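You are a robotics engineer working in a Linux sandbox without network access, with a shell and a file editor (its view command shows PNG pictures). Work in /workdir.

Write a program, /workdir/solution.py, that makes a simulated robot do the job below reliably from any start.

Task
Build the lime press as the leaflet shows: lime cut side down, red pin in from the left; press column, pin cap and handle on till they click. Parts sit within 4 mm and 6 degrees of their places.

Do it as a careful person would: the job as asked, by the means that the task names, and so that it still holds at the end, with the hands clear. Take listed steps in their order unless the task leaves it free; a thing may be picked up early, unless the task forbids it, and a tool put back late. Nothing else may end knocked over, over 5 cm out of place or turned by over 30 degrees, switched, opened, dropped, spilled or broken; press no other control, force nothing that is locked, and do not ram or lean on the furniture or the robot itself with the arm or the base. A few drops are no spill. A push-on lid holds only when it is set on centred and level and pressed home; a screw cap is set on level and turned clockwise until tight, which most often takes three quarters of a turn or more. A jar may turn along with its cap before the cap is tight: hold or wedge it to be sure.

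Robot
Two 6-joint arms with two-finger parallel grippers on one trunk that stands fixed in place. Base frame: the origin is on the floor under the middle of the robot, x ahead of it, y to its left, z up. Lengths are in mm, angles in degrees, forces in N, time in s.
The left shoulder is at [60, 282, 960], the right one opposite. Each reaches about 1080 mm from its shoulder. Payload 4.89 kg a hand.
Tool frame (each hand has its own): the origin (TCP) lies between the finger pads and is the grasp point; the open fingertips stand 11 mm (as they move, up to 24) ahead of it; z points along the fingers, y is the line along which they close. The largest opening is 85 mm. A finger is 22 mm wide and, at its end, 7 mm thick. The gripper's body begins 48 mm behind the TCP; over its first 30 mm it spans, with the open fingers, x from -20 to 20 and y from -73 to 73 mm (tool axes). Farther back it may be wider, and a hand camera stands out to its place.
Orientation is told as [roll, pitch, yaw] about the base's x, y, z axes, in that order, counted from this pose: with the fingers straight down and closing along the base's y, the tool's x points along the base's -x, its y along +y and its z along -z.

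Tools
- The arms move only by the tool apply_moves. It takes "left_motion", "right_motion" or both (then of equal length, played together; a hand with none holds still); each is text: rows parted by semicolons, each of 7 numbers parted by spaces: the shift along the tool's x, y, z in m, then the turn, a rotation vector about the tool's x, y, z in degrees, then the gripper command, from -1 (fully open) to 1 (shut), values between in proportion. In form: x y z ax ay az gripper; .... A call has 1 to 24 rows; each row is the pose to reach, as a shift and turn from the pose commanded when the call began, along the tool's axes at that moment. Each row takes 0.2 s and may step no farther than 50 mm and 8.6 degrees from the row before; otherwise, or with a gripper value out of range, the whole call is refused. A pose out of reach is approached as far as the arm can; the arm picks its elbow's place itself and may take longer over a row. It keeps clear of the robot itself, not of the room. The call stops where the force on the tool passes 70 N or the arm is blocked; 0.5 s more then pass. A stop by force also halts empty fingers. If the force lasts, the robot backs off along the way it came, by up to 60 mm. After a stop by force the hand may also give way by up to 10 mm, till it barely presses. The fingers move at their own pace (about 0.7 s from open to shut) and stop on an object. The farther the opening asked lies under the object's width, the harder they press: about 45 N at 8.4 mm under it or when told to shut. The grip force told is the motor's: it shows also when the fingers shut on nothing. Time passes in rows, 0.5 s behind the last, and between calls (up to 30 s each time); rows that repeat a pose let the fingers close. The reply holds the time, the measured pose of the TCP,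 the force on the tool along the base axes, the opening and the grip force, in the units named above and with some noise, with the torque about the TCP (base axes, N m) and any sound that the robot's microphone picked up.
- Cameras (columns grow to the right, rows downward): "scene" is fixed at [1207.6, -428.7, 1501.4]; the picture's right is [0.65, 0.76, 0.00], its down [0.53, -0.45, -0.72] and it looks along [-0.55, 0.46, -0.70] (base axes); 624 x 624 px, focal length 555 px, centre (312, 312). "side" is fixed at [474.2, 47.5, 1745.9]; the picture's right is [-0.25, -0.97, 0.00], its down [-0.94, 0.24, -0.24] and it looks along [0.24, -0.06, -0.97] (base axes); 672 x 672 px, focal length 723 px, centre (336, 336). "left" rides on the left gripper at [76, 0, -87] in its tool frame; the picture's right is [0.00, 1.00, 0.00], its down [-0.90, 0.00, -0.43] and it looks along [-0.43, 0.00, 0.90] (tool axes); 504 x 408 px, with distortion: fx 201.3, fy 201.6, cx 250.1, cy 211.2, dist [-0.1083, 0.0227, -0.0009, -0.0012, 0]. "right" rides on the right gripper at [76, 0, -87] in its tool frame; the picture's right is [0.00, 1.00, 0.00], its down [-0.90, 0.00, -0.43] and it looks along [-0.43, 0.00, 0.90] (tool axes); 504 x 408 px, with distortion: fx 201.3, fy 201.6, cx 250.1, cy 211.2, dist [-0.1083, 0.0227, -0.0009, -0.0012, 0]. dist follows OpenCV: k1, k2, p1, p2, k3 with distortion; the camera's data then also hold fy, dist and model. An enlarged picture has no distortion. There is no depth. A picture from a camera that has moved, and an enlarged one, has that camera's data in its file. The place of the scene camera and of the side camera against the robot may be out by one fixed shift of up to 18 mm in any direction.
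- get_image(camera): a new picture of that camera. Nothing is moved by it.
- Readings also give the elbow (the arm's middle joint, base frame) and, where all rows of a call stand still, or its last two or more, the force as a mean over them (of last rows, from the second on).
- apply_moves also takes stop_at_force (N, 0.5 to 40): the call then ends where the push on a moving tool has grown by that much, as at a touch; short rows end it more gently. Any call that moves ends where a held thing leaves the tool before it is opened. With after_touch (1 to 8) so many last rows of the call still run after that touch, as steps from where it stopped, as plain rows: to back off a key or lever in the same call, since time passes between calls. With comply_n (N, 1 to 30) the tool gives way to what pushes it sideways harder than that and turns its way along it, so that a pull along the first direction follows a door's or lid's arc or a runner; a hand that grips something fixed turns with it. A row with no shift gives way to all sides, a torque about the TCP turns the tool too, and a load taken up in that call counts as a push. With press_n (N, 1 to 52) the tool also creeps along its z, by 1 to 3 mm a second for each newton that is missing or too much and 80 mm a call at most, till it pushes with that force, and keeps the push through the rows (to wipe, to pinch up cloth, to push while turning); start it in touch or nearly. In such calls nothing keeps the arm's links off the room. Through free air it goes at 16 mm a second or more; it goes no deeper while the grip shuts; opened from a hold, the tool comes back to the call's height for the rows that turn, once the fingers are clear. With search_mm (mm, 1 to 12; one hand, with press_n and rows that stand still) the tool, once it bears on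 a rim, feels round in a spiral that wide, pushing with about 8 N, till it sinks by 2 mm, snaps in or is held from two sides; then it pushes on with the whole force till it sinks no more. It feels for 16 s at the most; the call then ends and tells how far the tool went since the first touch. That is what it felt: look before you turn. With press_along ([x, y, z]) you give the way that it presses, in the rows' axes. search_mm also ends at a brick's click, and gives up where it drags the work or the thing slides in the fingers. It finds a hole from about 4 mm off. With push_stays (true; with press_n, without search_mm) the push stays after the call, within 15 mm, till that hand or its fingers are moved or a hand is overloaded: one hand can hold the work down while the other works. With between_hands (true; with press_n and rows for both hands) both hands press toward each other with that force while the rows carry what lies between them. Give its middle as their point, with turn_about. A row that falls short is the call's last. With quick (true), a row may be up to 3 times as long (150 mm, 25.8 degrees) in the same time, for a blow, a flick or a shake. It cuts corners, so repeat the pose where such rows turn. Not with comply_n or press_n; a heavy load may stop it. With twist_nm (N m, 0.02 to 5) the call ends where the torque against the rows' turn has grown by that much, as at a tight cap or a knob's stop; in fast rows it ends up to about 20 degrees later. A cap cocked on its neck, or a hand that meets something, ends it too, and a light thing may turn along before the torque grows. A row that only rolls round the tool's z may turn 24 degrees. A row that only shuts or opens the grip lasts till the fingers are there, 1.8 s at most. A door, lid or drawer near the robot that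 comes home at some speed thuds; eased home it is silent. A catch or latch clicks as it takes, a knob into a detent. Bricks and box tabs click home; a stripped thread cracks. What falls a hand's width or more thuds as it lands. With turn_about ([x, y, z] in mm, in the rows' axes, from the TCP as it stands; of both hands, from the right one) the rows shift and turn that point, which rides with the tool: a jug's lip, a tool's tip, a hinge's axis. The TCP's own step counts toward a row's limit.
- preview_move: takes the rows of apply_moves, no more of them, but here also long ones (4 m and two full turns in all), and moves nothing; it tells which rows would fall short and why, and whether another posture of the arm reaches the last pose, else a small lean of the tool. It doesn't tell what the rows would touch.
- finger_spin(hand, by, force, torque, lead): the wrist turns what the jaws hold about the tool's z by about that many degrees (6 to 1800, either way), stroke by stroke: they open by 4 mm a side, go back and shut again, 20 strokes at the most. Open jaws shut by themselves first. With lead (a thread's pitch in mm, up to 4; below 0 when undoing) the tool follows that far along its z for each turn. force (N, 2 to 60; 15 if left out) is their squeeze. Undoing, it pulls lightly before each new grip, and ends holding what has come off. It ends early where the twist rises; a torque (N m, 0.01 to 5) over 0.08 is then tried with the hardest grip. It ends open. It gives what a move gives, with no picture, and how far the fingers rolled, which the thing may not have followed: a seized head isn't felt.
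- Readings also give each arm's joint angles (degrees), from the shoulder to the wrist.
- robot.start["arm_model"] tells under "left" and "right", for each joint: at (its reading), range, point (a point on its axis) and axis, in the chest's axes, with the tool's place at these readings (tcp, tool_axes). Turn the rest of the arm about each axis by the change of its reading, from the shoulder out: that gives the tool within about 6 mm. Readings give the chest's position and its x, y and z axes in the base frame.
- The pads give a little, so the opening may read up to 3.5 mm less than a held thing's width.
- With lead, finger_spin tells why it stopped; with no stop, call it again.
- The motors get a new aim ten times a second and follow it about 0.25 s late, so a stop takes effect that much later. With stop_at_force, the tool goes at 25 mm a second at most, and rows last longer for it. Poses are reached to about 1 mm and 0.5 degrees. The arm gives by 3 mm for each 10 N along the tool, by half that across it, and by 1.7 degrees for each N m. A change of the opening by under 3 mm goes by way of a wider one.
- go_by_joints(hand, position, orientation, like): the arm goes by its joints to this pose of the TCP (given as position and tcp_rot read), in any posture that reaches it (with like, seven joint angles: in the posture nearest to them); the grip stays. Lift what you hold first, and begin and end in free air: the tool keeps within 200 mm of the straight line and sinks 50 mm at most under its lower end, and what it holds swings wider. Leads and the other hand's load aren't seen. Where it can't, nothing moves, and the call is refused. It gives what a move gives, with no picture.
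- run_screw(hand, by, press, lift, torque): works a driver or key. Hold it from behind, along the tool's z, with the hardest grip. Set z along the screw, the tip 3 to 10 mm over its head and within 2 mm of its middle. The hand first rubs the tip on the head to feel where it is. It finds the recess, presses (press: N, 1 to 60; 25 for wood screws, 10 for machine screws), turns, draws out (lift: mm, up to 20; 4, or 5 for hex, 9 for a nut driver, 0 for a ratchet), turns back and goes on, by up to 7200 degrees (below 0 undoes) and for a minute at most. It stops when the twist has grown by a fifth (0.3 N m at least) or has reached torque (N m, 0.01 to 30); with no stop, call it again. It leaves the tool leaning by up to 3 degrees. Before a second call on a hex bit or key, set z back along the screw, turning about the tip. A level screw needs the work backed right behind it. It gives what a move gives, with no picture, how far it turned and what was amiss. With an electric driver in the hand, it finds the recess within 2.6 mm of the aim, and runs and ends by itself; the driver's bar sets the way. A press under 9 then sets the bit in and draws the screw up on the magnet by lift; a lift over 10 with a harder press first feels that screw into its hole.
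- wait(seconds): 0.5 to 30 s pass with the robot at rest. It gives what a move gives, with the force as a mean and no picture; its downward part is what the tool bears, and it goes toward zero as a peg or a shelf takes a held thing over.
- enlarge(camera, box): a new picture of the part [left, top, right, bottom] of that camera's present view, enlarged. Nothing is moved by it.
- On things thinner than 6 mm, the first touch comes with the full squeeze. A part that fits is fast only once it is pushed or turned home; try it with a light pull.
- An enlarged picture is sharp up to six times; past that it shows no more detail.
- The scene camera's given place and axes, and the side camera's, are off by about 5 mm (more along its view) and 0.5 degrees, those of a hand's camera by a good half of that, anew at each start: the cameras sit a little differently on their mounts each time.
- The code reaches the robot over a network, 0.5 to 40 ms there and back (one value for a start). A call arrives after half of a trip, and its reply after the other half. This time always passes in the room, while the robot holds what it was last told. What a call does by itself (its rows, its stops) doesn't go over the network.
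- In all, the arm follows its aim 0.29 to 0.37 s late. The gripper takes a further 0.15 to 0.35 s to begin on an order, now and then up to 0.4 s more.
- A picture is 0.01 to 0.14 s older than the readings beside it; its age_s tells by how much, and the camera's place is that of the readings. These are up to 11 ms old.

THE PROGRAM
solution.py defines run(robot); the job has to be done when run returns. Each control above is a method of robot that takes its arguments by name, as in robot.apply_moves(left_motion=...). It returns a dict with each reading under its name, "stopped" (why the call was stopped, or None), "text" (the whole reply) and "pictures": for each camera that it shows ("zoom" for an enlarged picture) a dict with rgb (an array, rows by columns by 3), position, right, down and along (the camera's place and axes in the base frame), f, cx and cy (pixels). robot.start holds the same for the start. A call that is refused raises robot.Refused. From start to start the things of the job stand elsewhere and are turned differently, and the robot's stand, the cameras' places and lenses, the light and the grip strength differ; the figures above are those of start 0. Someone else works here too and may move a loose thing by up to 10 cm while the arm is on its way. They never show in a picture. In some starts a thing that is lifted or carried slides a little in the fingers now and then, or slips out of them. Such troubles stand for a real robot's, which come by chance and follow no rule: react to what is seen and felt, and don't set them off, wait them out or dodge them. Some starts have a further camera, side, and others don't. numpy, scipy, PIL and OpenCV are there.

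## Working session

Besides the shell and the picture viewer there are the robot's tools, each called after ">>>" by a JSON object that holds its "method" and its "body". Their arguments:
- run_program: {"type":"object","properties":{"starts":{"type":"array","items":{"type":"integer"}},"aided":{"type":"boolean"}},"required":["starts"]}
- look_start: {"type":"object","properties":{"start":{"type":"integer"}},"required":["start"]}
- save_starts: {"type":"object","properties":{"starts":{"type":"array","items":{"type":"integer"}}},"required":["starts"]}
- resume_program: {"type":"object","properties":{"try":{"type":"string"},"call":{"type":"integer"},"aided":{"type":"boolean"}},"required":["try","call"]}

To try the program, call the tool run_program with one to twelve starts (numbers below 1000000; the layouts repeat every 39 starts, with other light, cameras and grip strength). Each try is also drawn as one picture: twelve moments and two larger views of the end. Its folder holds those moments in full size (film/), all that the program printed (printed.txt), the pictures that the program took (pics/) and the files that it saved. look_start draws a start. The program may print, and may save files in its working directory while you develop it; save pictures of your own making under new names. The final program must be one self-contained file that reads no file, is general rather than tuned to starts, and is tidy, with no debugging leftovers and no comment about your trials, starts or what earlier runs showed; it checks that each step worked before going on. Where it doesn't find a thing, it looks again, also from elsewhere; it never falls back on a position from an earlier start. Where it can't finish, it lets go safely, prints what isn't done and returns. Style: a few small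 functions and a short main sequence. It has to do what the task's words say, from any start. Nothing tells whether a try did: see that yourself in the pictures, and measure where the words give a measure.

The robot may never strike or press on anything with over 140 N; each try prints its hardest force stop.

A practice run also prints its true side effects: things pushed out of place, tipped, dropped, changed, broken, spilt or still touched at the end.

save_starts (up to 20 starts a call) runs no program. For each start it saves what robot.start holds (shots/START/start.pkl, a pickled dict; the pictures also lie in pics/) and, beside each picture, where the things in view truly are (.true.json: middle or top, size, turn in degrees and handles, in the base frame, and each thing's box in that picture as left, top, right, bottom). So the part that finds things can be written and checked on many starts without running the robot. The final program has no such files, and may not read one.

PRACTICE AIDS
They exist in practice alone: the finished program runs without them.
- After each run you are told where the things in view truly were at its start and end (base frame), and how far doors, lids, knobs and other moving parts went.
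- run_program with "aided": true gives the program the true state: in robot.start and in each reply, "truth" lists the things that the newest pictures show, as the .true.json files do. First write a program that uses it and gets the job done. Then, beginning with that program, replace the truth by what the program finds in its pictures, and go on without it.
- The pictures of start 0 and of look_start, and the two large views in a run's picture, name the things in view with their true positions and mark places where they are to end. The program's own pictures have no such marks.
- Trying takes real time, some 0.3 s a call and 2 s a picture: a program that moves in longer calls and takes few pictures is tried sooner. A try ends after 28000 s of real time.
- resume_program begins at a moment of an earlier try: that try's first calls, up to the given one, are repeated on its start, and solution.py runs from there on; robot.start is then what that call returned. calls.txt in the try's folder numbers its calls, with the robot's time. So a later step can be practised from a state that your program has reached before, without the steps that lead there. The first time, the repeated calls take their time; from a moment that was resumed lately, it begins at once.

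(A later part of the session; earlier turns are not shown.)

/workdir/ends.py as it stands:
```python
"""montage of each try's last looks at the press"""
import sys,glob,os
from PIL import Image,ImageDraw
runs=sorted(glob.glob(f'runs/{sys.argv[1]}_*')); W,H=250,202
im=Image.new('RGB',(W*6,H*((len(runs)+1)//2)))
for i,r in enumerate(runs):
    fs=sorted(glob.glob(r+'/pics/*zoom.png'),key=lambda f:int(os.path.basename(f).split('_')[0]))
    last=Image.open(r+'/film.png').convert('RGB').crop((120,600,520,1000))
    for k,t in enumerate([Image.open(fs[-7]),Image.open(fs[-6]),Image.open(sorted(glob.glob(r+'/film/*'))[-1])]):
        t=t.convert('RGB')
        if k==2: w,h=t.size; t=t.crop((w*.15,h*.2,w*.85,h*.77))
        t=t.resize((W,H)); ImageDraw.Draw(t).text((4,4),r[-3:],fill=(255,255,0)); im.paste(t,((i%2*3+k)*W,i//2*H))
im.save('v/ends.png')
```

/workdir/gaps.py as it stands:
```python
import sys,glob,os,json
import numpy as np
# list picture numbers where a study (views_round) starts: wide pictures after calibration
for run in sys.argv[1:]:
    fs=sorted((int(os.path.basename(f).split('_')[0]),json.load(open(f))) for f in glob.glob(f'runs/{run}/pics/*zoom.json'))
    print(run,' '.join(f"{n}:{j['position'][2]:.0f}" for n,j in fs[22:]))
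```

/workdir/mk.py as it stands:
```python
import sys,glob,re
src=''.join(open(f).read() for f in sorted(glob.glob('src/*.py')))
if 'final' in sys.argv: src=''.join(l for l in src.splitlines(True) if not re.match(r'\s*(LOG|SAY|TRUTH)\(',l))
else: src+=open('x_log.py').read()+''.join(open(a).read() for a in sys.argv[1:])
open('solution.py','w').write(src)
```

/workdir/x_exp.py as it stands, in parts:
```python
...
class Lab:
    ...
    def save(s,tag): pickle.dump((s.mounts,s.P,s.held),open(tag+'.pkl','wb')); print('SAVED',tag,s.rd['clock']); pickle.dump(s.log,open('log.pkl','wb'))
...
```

View /workdir/v/pm.png

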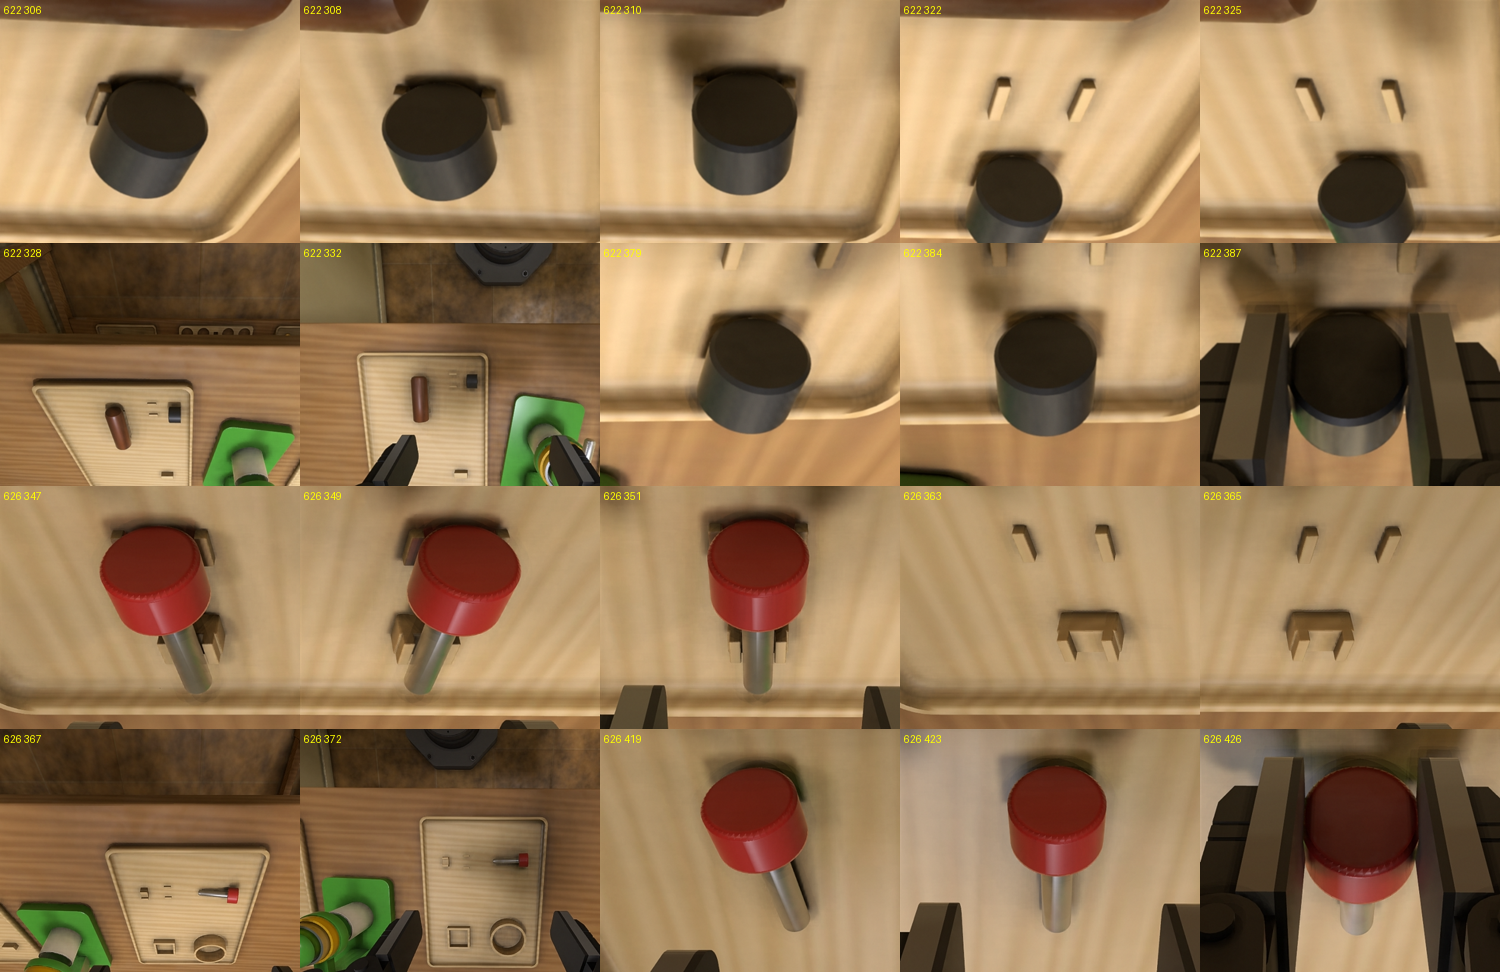

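```bash
cd /workdir && python3 mk.py final && python3 lint.py && diff solution.py old/final_051.py; cp solution.py old/final_053.py; rm -rf old/src13; cp -r src old/src13
```

```text
2008 lines; long: []
used once: ['run']
undefined: set()
unused in edges {'most', 'screens', 'eye'}
longest: [(26, '__init__'), (25, 'push_home'), (25, 'find_fallen'), (20, 'approach'), (19, 'slide_base'), (19, 'plan_relay'), (19, 'fit'), (19, 'candidates')]
leftovers: []
1615,1617c1615
<     shifts = np.array([up * Z + aside * pads[:3, 1] for up in range(-40, 11) for aside in (0, -1.5, 1.5)])
<     play = 0.5 + 1.5 * abs(pads[:3, 1] @ held[:3, :3])  # it turns easily only about the line between the pads
<     slid = search(shape, swung, views, shifts, 1.5, leeway(name, 1, swing * play))
---
>     slid = search(shape, swung, views, np.outer(np.arange(-40, 11), Z), 1.5, leeway(name, 1, 2 * swing))
```

>>> {"method": "run_program", "body": {"starts": [624,633,634,635,636,637,638,639,640,641,642,643]}}

```text
start 624: the program ran to its end; ended at 575 s after 325 calls; force stops 0; side effects: none; picture: runs/053_start624/film.png
truly, at the start (base frame, mm): press base middle [803.0, 11.0, 749.0], turned -101.0 degrees; juice beaker middle [814.0, -309.0, 766.0], turned -137.0 degrees; ring bracket middle [732.0, 260.0, 762.0], turned 98.0 degrees; press funnel middle [952.0, 211.0, 756.0], turned -95.0 degrees; press strainer middle [706.0, -361.0, 748.0], turned -83.0 degrees; key lime half middle [635.0, -40.0, 751.0], turned -61.0 degrees; press lever middle [801.0, -125.0, 759.0], turned -90.0 degrees; pivot pin middle [702.0, 161.0, 756.0], turned 90.0 degrees; press column middle [638.0, 41.0, 812.0], turned 52.0 degrees; pin cap middle [674.0, -135.0, 756.0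], turned 92.0 degrees; lever handle middle [702.0, -185.0, 757.0], turned -90.0 degrees; left press parts tray middle [762.0, 210.0, 754.0], turned -90.0 degrees; right press parts tray middle [762.0, -180.0, 748.0], turned -90.0 degrees
truly, at the end (base frame, mm): press base middle [803.0, 11.0, 749.0], turned -101.0 degrees; juice beaker middle [784.0, 16.0, 778.0], turned -118.0 degrees; ring bracket middle [814.0, 9.0, 838.0], turned -101.0 degrees; press funnel middle [784.0, 15.0, 826.0], turned -91.0 degrees; press strainer middle [784.0, 16.0, 843.0], turned -34.0 degrees; key lime half middle [784.0, 15.0, 857.0], turned -56.0 degrees; press lever middle [801.0, 11.0, 873.0], turned -100.0 degrees; pivot pin middle [858.0, 3.0, 878.0], turned -105.0 degrees; press column middle [857.0, 1.0, 818.0], turned 79.0 degrees; pin cap middle [853.0, -22.0, 878.0], turned 176.0 degrees; lever handle middle [724.0, 25.0, 875.0], turned -100.0 degrees
The press is built.

start 633: the program ran to its end; ended at 562 s after 325 calls; force stops 0; side effects: none; picture: runs/053_start633/film.png
truly, at the start (base frame, mm): press base middle [810.0, 7.0, 749.0], turned -85.0 degrees; juice beaker middle [973.0, -183.0, 766.0], turned -4.0 degrees; ring bracket middle [831.0, 219.0, 762.0], turned 2.0 degrees; press funnel middle [923.0, 189.0, 763.0], turned -15.0 degrees; press strainer middle [880.0, -344.0, 748.0], turned 110.0 degrees; key lime half middle [799.0, -380.0, 751.0], turned -118.0 degrees; press lever middle [851.0, -125.0, 759.0], turned -90.0 degrees; pivot pin middle [753.0, 160.0, 756.0], turned 91.0 degrees; press column middle [964.0, -43.0, 812.0], turned -176.0 degrees; pin cap middle [724.0, -135.0, 756.0], turned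 92.0 degrees; lever handle middle [752.0, -185.0, 757.0], turned -90.0 degrees; right press parts tray middle [812.0, -180.0, 748.0], turned -90.0 degrees; left press parts tray middle [811.0, 211.0, 754.0], turned -88.0 degrees
truly, at the end (base frame, mm): press base middle [810.0, 7.0, 749.0], turned -85.0 degrees; juice beaker middle [791.0, 5.0, 778.0], turned 2.0 degrees; ring bracket middle [822.0, 8.0, 838.0], turned -84.0 degrees; press funnel middle [790.0, 5.0, 826.0], turned -24.0 degrees; press strainer middle [790.0, 5.0, 843.0], turned 132.0 degrees; key lime half middle [791.0, 5.0, 857.0], turned -37.0 degrees; press lever middle [808.0, 7.0, 873.0], turned -84.0 degrees; pivot pin middle [865.0, 14.0, 878.0], turned -121.0 degrees; press column middle [865.0, 12.0, 818.0], turned -84.0 degrees; pin cap middle [867.0, -11.0, 879.0], turned 4.0 degrees; lever handle middle [731.0, -1.0, 875.0], turned -84.0 degrees
The press is built.

start 634: the program ran to its end; ended at 944 s after 496 calls; force stops 0; side effects: none; picture: runs/053_start634/film.png
truly, at the start (base frame, mm): press base middle [794.0, 15.0, 749.0], turned -99.0 degrees; juice beaker middle [836.0, -241.0, 771.0], turned -173.0 degrees; ring bracket middle [814.0, 250.0, 762.0], turned -90.0 degrees; press funnel middle [883.0, 343.0, 757.0], turned 166.0 degrees; press strainer middle [1016.0, -298.0, 748.0], turned -82.0 degrees; key lime half middle [822.0, -364.0, 751.0], turned 16.0 degrees; press lever middle [901.0, -125.0, 759.0], turned -90.0 degrees; pivot pin middle [802.0, 161.0, 756.0], turned 90.0 degrees; press column middle [847.0, 166.0, 817.0], turned -178.0 degrees; pin cap middle [774.0, -135.0, 756.0], turned 90.0 degrees; lever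 handle middle [802.0, -185.0, 757.0], turned -90.0 degrees; left press parts tray middle [862.0, 210.0, 754.0], turned -90.0 degrees; right press parts tray middle [862.0, -180.0, 748.0], turned -90.0 degrees
truly, at the end (base frame, mm): press base middle [794.0, 15.0, 749.0], turned -99.0 degrees; juice beaker middle [775.0, 18.0, 778.0], turned -152.0 degrees; ring bracket middle [805.0, 13.0, 838.0], turned -99.0 degrees; press funnel middle [775.0, 18.0, 826.0], turned 47.0 degrees; press strainer middle [775.0, 17.0, 843.0], turned -71.0 degrees; key lime half middle [775.0, 18.0, 857.0], turned 118.0 degrees; press lever middle [793.0, 15.0, 873.0], turned -98.0 degrees; pivot pin middle [849.0, 8.0, 879.0], turned -136.0 degrees; press column middle [848.0, 6.0, 818.0], turned -99.0 degrees; pin cap middle [845.0, -17.0, 879.0], turned -24.0 degrees; lever handle middle [715.0, 26.0, 875.0], turned -98.0 degrees
Trouble: the lime has slipped from the right hand.
Trouble: the lever has slipped from the right hand.
The press is built.

start 635: the program ran to its end; ended at 980 s after 501 calls; force stops 0; side effects: none; picture: runs/053_start635/film.png
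truly, at the start (base frame, mm): press base middle [743.0, -34.0, 749.0], turned 111.0 degrees; juice beaker middle [862.0, -276.0, 771.0], turned -178.0 degrees; ring bracket middle [764.0, 200.0, 762.0], turned -90.0 degrees; press funnel middle [806.0, 316.0, 756.0], turned -113.0 degrees; press strainer middle [900.0, -404.0, 748.0], turned -60.0 degrees; key lime half middle [798.0, -412.0, 751.0], turned 30.0 degrees; press lever middle [881.0, -184.0, 759.0], turned -102.0 degrees; pivot pin middle [752.0, 111.0, 756.0], turned 90.0 degrees; press column middle [972.0, 144.0, 812.0], turned 140.0 degrees; pin cap middle [755.0, -168.0, 756.0], turned 82.0 degrees; lever handle middle [772.0, -222.0, 757.0], turned -102.0 degrees; left press parts tray middle [812.0, 160.0, 754.0], turned -90.0 degrees; right press parts tray middle [832.0, -230.0, 748.0], turned -102.0 degrees
truly, at the end (base frame, mm): press base middle [809.0, -33.0, 749.0], turned -89.0 degrees; juice beaker middle [789.0, -33.0, 778.0], turned 180.0 degrees; ring bracket middle [820.0, -32.0, 838.0], turned -90.0 degrees; press funnel middle [789.0, -33.0, 826.0], turned -142.0 degrees; press strainer middle [790.0, -33.0, 843.0], turned -30.0 degrees; key lime half middle [790.0, -33.0, 857.0], turned 60.0 degrees; press lever middle [807.0, -32.0, 873.0], turned -90.0 degrees; pivot pin middle [864.0, -30.0, 879.0], turned -115.0 degrees; press column middle [864.0, -32.0, 818.0], turned 90.0 degrees; pin cap middle [864.0, -55.0, 879.0], turned -123.0 degrees; lever handle middle [729.0, -32.0, 875.0], turned -90.0 degrees
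The press is built.

start 636: the program ran to its end; ended at 626 s after 351 calls; force stops 0; side effects: none; picture: runs/053_start636/film.png
truly, at the start (base frame, mm): press base middle [889.0, -24.0, 749.0], turned -86.0 degrees; juice beaker middle [1041.0, -324.0, 766.0], turned 71.0 degrees; ring bracket middle [814.0, 200.0, 762.0], turned -90.0 degrees; press funnel middle [1024.0, 96.0, 757.0], turned -27.0 degrees; press strainer middle [941.0, -277.0, 753.0], turned 52.0 degrees; key lime half middle [845.0, -353.0, 751.0], turned 92.0 degrees; press lever middle [901.0, -175.0, 759.0], turned -90.0 degrees; pivot pin middle [802.0, 111.0, 756.0], turned 90.0 degrees; press column middle [903.0, 330.0, 812.0], turned 42.0 degrees; pin cap middle [774.0, -185.0, 756.0], turned 97.0 degrees; lever handle middle [802.0, -235.0, 757.0], turned -90.0 degrees; right press parts tray middle [862.0, -230.0, 748.0], turned -90.0 degrees; left press parts tray middle [862.0, 160.0, 754.0], turned -90.0 degrees
truly, at the end (base frame, mm): press base middle [804.0, -35.0, 749.0], turned -87.0 degrees; juice beaker middle [783.0, -35.0, 778.0], turned 68.0 degrees; ring bracket middle [815.0, -34.0, 838.0], turned -87.0 degrees; press funnel middle [784.0, -36.0, 826.0], turned -71.0 degrees; press strainer middle [784.0, -36.0, 843.0], turned 71.0 degrees; key lime half middle [785.0, -36.0, 857.0], turned -177.0 degrees; press lever middle [803.0, -35.0, 873.0], turned -87.0 degrees; pivot pin middle [859.0, -30.0, 879.0], turned -150.0 degrees; press column middle [859.0, -32.0, 818.0], turned 93.0 degrees; pin cap middle [861.0, -55.0, 879.0], turned -20.0 degrees; lever handle middle [725.0, -39.0, 875.0], turned -87.0 degrees
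The press is built.

start 637: the program ran to its end; ended at 844 s after 449 calls; force stops 0; side effects: none; picture: runs/053_start637/film.png
truly, at the start (base frame, mm): press base middle [832.0, 7.0, 749.0], turned -80.0 degrees; juice beaker middle [834.0, -218.0, 771.0], turned 75.0 degrees; ring bracket middle [764.0, 250.0, 762.0], turned -90.0 degrees; press funnel middle [970.0, 281.0, 756.0], turned 75.0 degrees; press strainer middle [851.0, -354.0, 748.0], turned -49.0 degrees; key lime half middle [694.0, 13.0, 751.0], turned -82.0 degrees; press lever middle [851.0, -125.0, 759.0], turned -90.0 degrees; pivot pin middle [752.0, 161.0, 756.0], turned 90.0 degrees; press column middle [802.0, 350.0, 812.0], turned -93.0 degrees; pin cap middle [724.0, -135.0, 756.0], turned 93.0 degrees; lever handle middle [752.0, -185.0, 757.0], turned -90.0 degrees; right press parts tray middle [812.0, -180.0, 748.0], turned -90.0 degrees
truly, at the end (base frame, mm): press base middle [831.0, 7.0, 749.0], turned -80.0 degrees; juice beaker middle [811.0, 4.0, 778.0], turned 84.0 degrees; ring bracket middle [843.0, 9.0, 838.0], turned -81.0 degrees; press funnel middle [812.0, 4.0, 826.0], turned 68.0 degrees; press strainer middle [811.0, 4.0, 843.0], turned -10.0 degrees; key lime half middle [812.0, 4.0, 857.0], turned -86.0 degrees; press lever middle [829.0, 7.0, 873.0], turned -80.0 degrees; pivot pin middle [885.0, 18.0, 878.0], turned -170.0 degrees; press column middle [886.0, 17.0, 818.0], turned -81.0 degrees; pin cap middle [890.0, -6.0, 878.0], turned 10.0 degrees; lever handle middle [753.0, -6.0, 875.0], turned -80.0 degrees
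Trouble: the bracket has slipped from the left hand.
Trouble: the pin has slipped from the left hand.
The press is built.

start 638: the program ran to its end; ended at 684 s after 369 calls; force stops 0; side effects: none; picture: runs/053_start638/film.png
truly, at the start (base frame, mm): press base middle [725.0, 14.0, 749.0], turned -96.0 degrees; juice beaker middle [705.0, -356.0, 766.0], turned 150.0 degrees; ring bracket middle [661.0, 349.0, 757.0], turned 109.0 degrees; press funnel middle [738.0, 167.0, 762.0], turned 154.0 degrees; press strainer middle [744.0, -202.0, 753.0], turned 6.0 degrees; key lime half middle [793.0, -356.0, 751.0], turned 13.0 degrees; press lever middle [751.0, -125.0, 759.0], turned -90.0 degrees; pivot pin middle [652.0, 161.0, 756.0], turned 90.0 degrees; press column middle [879.0, 45.0, 812.0], turned -74.0 degrees; pin cap middle [624.0, -135.0, 756.0], turned 94.0 degrees; lever handle middle [652.0, -185.0, 757.0], turned -90.0 degrees; right press parts tray middle [712.0, -180.0, 748.0], turned -90.0 degrees; left press parts tray middle [712.0, 210.0, 754.0], turned -90.0 degrees
truly, at the end (base frame, mm): press base middle [725.0, 14.0, 749.0], turned -96.0 degrees; juice beaker middle [705.0, 15.0, 778.0], turned -171.0 degrees; ring bracket middle [736.0, 13.0, 838.0], turned -96.0 degrees; press funnel middle [705.0, 15.0, 826.0], turned 167.0 degrees; press strainer middle [705.0, 15.0, 843.0], turned 31.0 degrees; key lime half middle [706.0, 16.0, 857.0], turned 23.0 degrees; press lever middle [723.0, 14.0, 873.0], turned -96.0 degrees; pivot pin middle [780.0, 10.0, 879.0], turned -157.0 degrees; press column middle [780.0, 9.0, 818.0], turned -96.0 degrees; pin cap middle [778.0, -15.0, 879.0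], turned -49.0 degrees; lever handle middle [646.0, 21.0, 875.0], turned -96.0 degrees
Trouble: the bracket has slipped from the left hand.
The press is built.

start 639: the program ran to its end; ended at 730 s after 384 calls; force stops 0; side effects: none; picture: runs/053_start639/film.png
truly, at the start (base frame, mm): press base middle [747.0, 29.0, 749.0], turned -97.0 degrees; juice beaker middle [584.0, -330.0, 766.0], turned 121.0 degrees; ring bracket middle [664.0, 250.0, 762.0], turned -90.0 degrees; press funnel middle [600.0, 28.0, 756.0], turned 160.0 degrees; press strainer middle [833.0, -308.0, 748.0], turned -121.0 degrees; key lime half middle [736.0, -336.0, 751.0], turned 94.0 degrees; press lever middle [751.0, -125.0, 759.0], turned -91.0 degrees; pivot pin middle [652.0, 161.0, 756.0], turned 90.0 degrees; press column middle [874.0, 195.0, 812.0], turned -17.0 degrees; pin cap middle [624.0, -135.0, 756.0], turned 92.0 degrees; lever handle middle [652.0, -185.0, 757.0], turned -90.0 degrees; left press parts tray middle [712.0, 210.0, 754.0], turned -90.0 degrees; right press parts tray middle [712.0, -180.0, 748.0], turned -90.0 degrees
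truly, at the end (base frame, mm): press base middle [747.0, 29.0, 749.0], turned -97.0 degrees; juice beaker middle [728.0, 31.0, 778.0], turned -134.0 degrees; ring bracket middle [759.0, 28.0, 838.0], turned -97.0 degrees; press funnel middle [727.0, 32.0, 826.0], turned 155.0 degrees; press strainer middle [727.0, 32.0, 843.0], turned -51.0 degrees; key lime half middle [728.0, 32.0, 857.0], turned 131.0 degrees; press lever middle [746.0, 30.0, 873.0], turned -97.0 degrees; pivot pin middle [803.0, 24.0, 878.0], turned -162.0 degrees; press column middle [802.0, 22.0, 818.0], turned -97.0 degrees; pin cap middle [800.0, -1.0, 879.0], turned -24.0 degrees; lever handle middle [668.0, 39.0, 875.0], turned -97.0 degrees
Trouble: the beaker has slipped from the right hand.
The press is built.

start 640: the program ran to its end; ended at 577 s after 324 calls; force stops 0; side effects: none; picture: runs/053_start640/film.png
truly, at the start (base frame, mm): press base middle [783.0, 25.0, 749.0], turned -95.0 degrees; juice beaker middle [799.0, -337.0, 766.0], turned 8.0 degrees; ring bracket middle [714.0, 250.0, 762.0], turned -90.0 degrees; press funnel middle [874.0, 364.0, 756.0], turned -17.0 degrees; press strainer middle [720.0, -248.0, 753.0], turned -127.0 degrees; key lime half middle [629.0, -314.0, 751.0], turned -17.0 degrees; press lever middle [801.0, -125.0, 759.0], turned -90.0 degrees; pivot pin middle [702.0, 161.0, 756.0], turned 90.0 degrees; press column middle [630.0, 88.0, 812.0], turned -144.0 degrees; pin cap middle [674.0, -135.0, 756.0], turned 89.0 degrees; lever handle middle [702.0, -185.0, 757.0], turned -90.0 degrees; left press parts tray middle [762.0, 210.0, 754.0], turned -90.0 degrees; right press parts tray middle [762.0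, -180.0, 748.0], turned -90.0 degrees
truly, at the end (base frame, mm): press base middle [783.0, 25.0, 749.0], turned -95.0 degrees; juice beaker middle [762.0, 27.0, 778.0], turned 33.0 degrees; ring bracket middle [794.0, 24.0, 838.0], turned -95.0 degrees; press funnel middle [763.0, 27.0, 826.0], turned -39.0 degrees; press strainer middle [763.0, 27.0, 843.0], turned -177.0 degrees; key lime half middle [764.0, 27.0, 857.0], turned -6.0 degrees; press lever middle [781.0, 25.0, 873.0], turned -95.0 degrees; pivot pin middle [838.0, 22.0, 879.0], turned -165.0 degrees; press column middle [838.0, 20.0, 818.0], turned -95.0 degrees; pin cap middle [836.0, -3.0, 879.0], turned -167.0 degrees; lever handle middle [704.0, 33.0, 875.0], turned -95.0 degrees
The press is built.

start 641: the program ran to its end; ended at 556 s after 317 calls; force stops 0; side effects: none; picture: runs/053_start641/film.png
truly, at the start (base frame, mm): press base middle [802.0, -78.0, 749.0], turned -90.0 degrees; juice beaker middle [652.0, -423.0, 766.0], turned 146.0 degrees; ring bracket middle [764.0, 90.0, 762.0], turned -5.0 degrees; press funnel middle [921.0, 52.0, 757.0], turned -14.0 degrees; press strainer middle [769.0, -407.0, 748.0], turned -28.0 degrees; key lime half middle [640.0, -121.0, 751.0], turned 179.0 degrees; press lever middle [801.0, -225.0, 759.0], turned -90.0 degrees; pivot pin middle [702.0, 61.0, 756.0], turned 90.0 degrees; press column middle [948.0, 188.0, 812.0], turned -102.0 degrees; pin cap middle [674.0, -235.0, 756.0], turned 92.0 degrees; lever handle middle [702.0, -285.0, 757.0], turned -90.0 degrees; left press parts tray middle [762.0, 110.0, 754.0], turned -90.0 degrees; right press parts tray middle [762.0, -280.0, 748.0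], turned -90.0 degrees
truly, at the end (base frame, mm): press base middle [802.0, -78.0, 749.0], turned -90.0 degrees; juice beaker middle [782.0, -78.0, 778.0], turned 160.0 degrees; ring bracket middle [813.0, -78.0, 838.0], turned -90.0 degrees; press funnel middle [782.0, -77.0, 826.0], turned -29.0 degrees; press strainer middle [782.0, -77.0, 843.0], turned 61.0 degrees; key lime half middle [782.0, -77.0, 857.0], turned 176.0 degrees; press lever middle [800.0, -77.0, 873.0], turned -91.0 degrees; pivot pin middle [857.0, -76.0, 879.0], turned -3.0 degrees; press column middle [857.0, -78.0, 818.0], turned -90.0 degrees; pin cap middle [857.0, -101.0, 879.0], turned -174.0 degrees; lever handle middle [722.0, -76.0, 875.0], turned -91.0 degrees
The press is built.

start 642: the program ran to its end; ended at 629 s after 352 calls; force stops 0; side effects: none; picture: runs/053_start642/film.png
truly, at the start (base frame, mm): press base middle [779.0, -50.0, 749.0], turned -87.0 degrees; juice beaker middle [738.0, -366.0, 766.0], turned 67.0 degrees; ring bracket middle [714.0, 200.0, 762.0], turned -90.0 degrees; press funnel middle [887.0, 284.0, 756.0], turned -27.0 degrees; press strainer middle [776.0, -254.0, 753.0], turned -177.0 degrees; key lime half middle [944.0, -203.0, 751.0], turned 176.0 degrees; press lever middle [801.0, -175.0, 759.0], turned -90.0 degrees; pivot pin middle [702.0, 111.0, 756.0], turned 90.0 degrees; press column middle [762.0, 276.0, 812.0], turned 91.0 degrees; pin cap middle [674.0, -185.0, 756.0], turned 93.0 degrees; lever handle middle [702.0, -235.0, 757.0], turned -90.0 degrees; right press parts tray middle [762.0, -230.0, 748.0], turned -90.0 degrees; left press parts tray middle [762.0, 160.0, 754.0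], turned -90.0 degrees
truly, at the end (base frame, mm): press base middle [779.0, -50.0, 749.0], turned -87.0 degrees; juice beaker middle [759.0, -51.0, 778.0], turned 71.0 degrees; ring bracket middle [791.0, -50.0, 838.0], turned -87.0 degrees; press funnel middle [759.0, -52.0, 826.0], turned -53.0 degrees; press strainer middle [759.0, -52.0, 843.0], turned -160.0 degrees; key lime half middle [760.0, -51.0, 857.0], turned 178.0 degrees; press lever middle [777.0, -50.0, 873.0], turned -87.0 degrees; pivot pin middle [834.0, -45.0, 878.0], turned -6.0 degrees; press column middle [834.0, -47.0, 818.0], turned 93.0 degrees; pin cap middle [835.0, -70.0, 878.0], turned 2.0 degrees; lever handle middle [699.0, -55.0, 875.0], turned -87.0 degrees
Trouble: the lever is no longer where it was.
The press is built.

start 643: the program ran to its end; ended at 840 s after 447 calls; force stops 0; side effects: none; picture: runs/053_start643/film.png
truly, at the start (base frame, mm): press base middle [851.0, 14.0, 749.0], turned 73.0 degrees; juice beaker middle [922.0, -243.0, 771.0], turned 88.0 degrees; ring bracket middle [814.0, 250.0, 762.0], turned -90.0 degrees; press funnel middle [1023.0, 283.0, 757.0], turned -153.0 degrees; press strainer middle [834.0, -376.0, 748.0], turned -127.0 degrees; key lime half middle [1014.0, -294.0, 751.0], turned 110.0 degrees; press lever middle [901.0, -125.0, 759.0], turned -90.0 degrees; pivot pin middle [802.0, 161.0, 756.0], turned 90.0 degrees; press column middle [787.0, 347.0, 812.0], turned 35.0 degrees; pin cap middle [774.0, -135.0, 756.0], turned 96.0 degrees; lever handle middle [802.0, -185.0, 757.0], turned -90.0 degrees; right press parts tray middle [862.0, -180.0, 748.0], turned -90.0 degrees; left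 press parts tray middle [862.0, 210.0, 754.0], turned -90.0 degrees
truly, at the end (base frame, mm): press base middle [798.0, 18.0, 749.0], turned -91.0 degrees; juice beaker middle [778.0, 18.0, 778.0], turned 89.0 degrees; ring bracket middle [809.0, 18.0, 838.0], turned -91.0 degrees; press funnel middle [778.0, 19.0, 826.0], turned -163.0 degrees; press strainer middle [777.0, 18.0, 843.0], turned -53.0 degrees; key lime half middle [778.0, 18.0, 857.0], turned 139.0 degrees; press lever middle [796.0, 18.0, 873.0], turned -91.0 degrees; pivot pin middle [853.0, 19.0, 878.0], turned -108.0 degrees; press column middle [852.0, 17.0, 818.0], turned 89.0 degrees; pin cap middle [852.0, -6.0, 879.0], turned -173.0 degrees; lever handle middle [718.0, 19.0, 875.0], turned -91.0 degrees
Trouble: the fingers missed the pin.
The press is built.
```

```bash
cd /workdir && python3 ends.py 053 && cmp solution.py old/final_053.py && cmp solution.py runs/053_start643/solution.py && echo same; sed -n 1,30p solution.py; grep -n "open(\|pickle\|truth\|import " solution.py; grep -n -i "#.*\(start [0-9]\|trial\|run [0-9]\|earlier run\)" solution.py
```

```text
same
"""Builds the lime press: finds the parts with the hand cameras and puts them together in the leaflet's order."""
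import contextlib
import functools
import itertools
import re
from typing import NamedTuple

import cv2
import numpy as np
from scipy.ndimage import gaussian_filter, maximum_filter1d
from scipy.spatial import KDTree
from scipy.spatial.transform import Rotation

X, Y, Z = np.eye(3)
inv = np.linalg.inv
norm = np.linalg.norm


class Trouble(Exception):
    """A step did not work."""


class Lost(Exception):
    """A part is not to be found, so the job cannot be finished."""


# ---------------------------------------------------------------- poses (4 x 4, mm)

def unit(v):
    return np.asarray(v, float) / norm(v)
2:import contextlib
3:import functools
4:import itertools
5:import re
6:from typing import NamedTuple
8:import cv2
9:import numpy as np
10:from scipy.ndimage import gaussian_filter, maximum_filter1d
11:from scipy.spatial import KDTree
12:from scipy.spatial.transform import Rotation
```

View /workdir/v/ends.png

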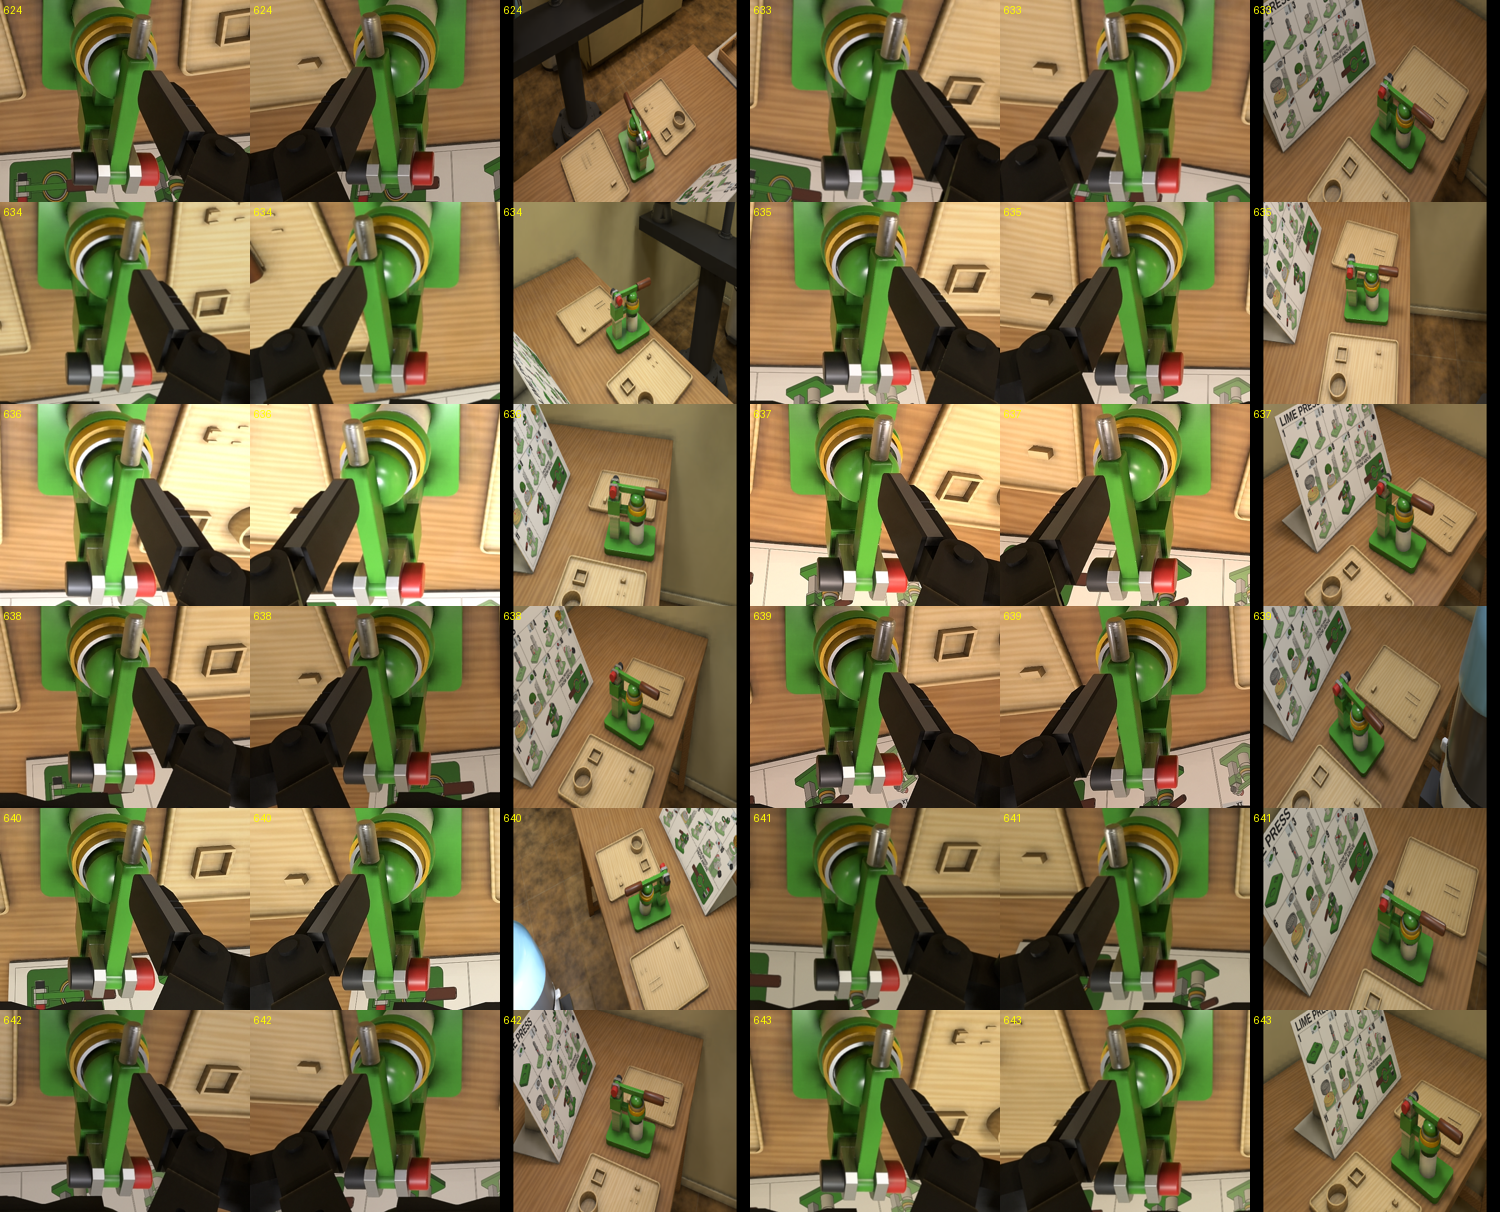

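```bash
cd /workdir && cat > /tmp/m.py <<'E'
from PIL import Image,ImageDraw,ImageChops
import glob
runs=sorted(glob.glob('runs/053_*')); W=375
im=Image.new('RGB',(W*4,W*3))
for i,r in enumerate(runs):
    fs=sorted(glob.glob(r+'/film/*.png')); a,b=[Image.open(f).convert('L') for f in (fs[0],fs[-1])]
    t=Image.merge('RGB',(a,b,b)); w,h=t.size; t=t.crop((w*.1,h*.15,w*.9,h*.95)).resize((W,W)); ImageDraw.Draw(t).text((4,4),r[-3:],fill=(255,255,0)); im.paste(t,(i%4*W,i//4*W))
im.save('v/pm.png')
E
python3 /tmp/m.py; python3 gaps.py 053_start634
```

```text
053_start634 54:966 57:965 59:1001 62:1000 64:1002 68:931 72:977 88:903 90:903 93:908 95:905 99:993 101:1001 104:1049 106:1002 108:1033 112:990 114:1001 117:1047 119:1000 121:1032 125:993 127:1000 130:1050 132:1002 134:1033 138:991 140:1000 142:1049 145:1001 147:1031 150:885 152:884 154:896 156:894 158:896 162:851 165:887 177:896 179:898 183:1023 185:1023 187:897 189:900 191:898 195:854 198:1014 210:1002 212:1003 215:948 217:947 219:924 221:929 223:927 227:882 230:937 240:950 242:949 245:955 247:952 249:874 251:873 254:872 257:829 260:945 269:966 271:964 273:971 275:973 277:882 279:882 281:883 284:838 293:988 295:1001 297:1049 300:1000 302:1032 305:992 307:1001 309:1049 311:1001 314:1033 317:990 319:1000 321:1049 323:1000 326:1031 329:994 331:1000 333:1048 335:1000 337:1030 341:984 343:983 345:973 347:974 349:891 351:890 353:891 356:845 360:964 371:987 373:984 375:1022 377:1021 379:902 381:903 383:900 387:855 396:988 398:1001 400:1048 402:999 404:1030 408:994 410:1002 412:1050 414:1000 416:1033 420:998 422:998 424:1020 426:1019 428:902 430:901 432:902 435:856 438:1008 448:1011 450:1012 453:976 455:977 457:858 459:857 461:859 464:815 467:936 477:978 479:979 482:967 484:964 486:860 488:859 490:860 493:816 496:937 518:998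 521:998 523:906 525:903 527:904 530:861 533:978
```

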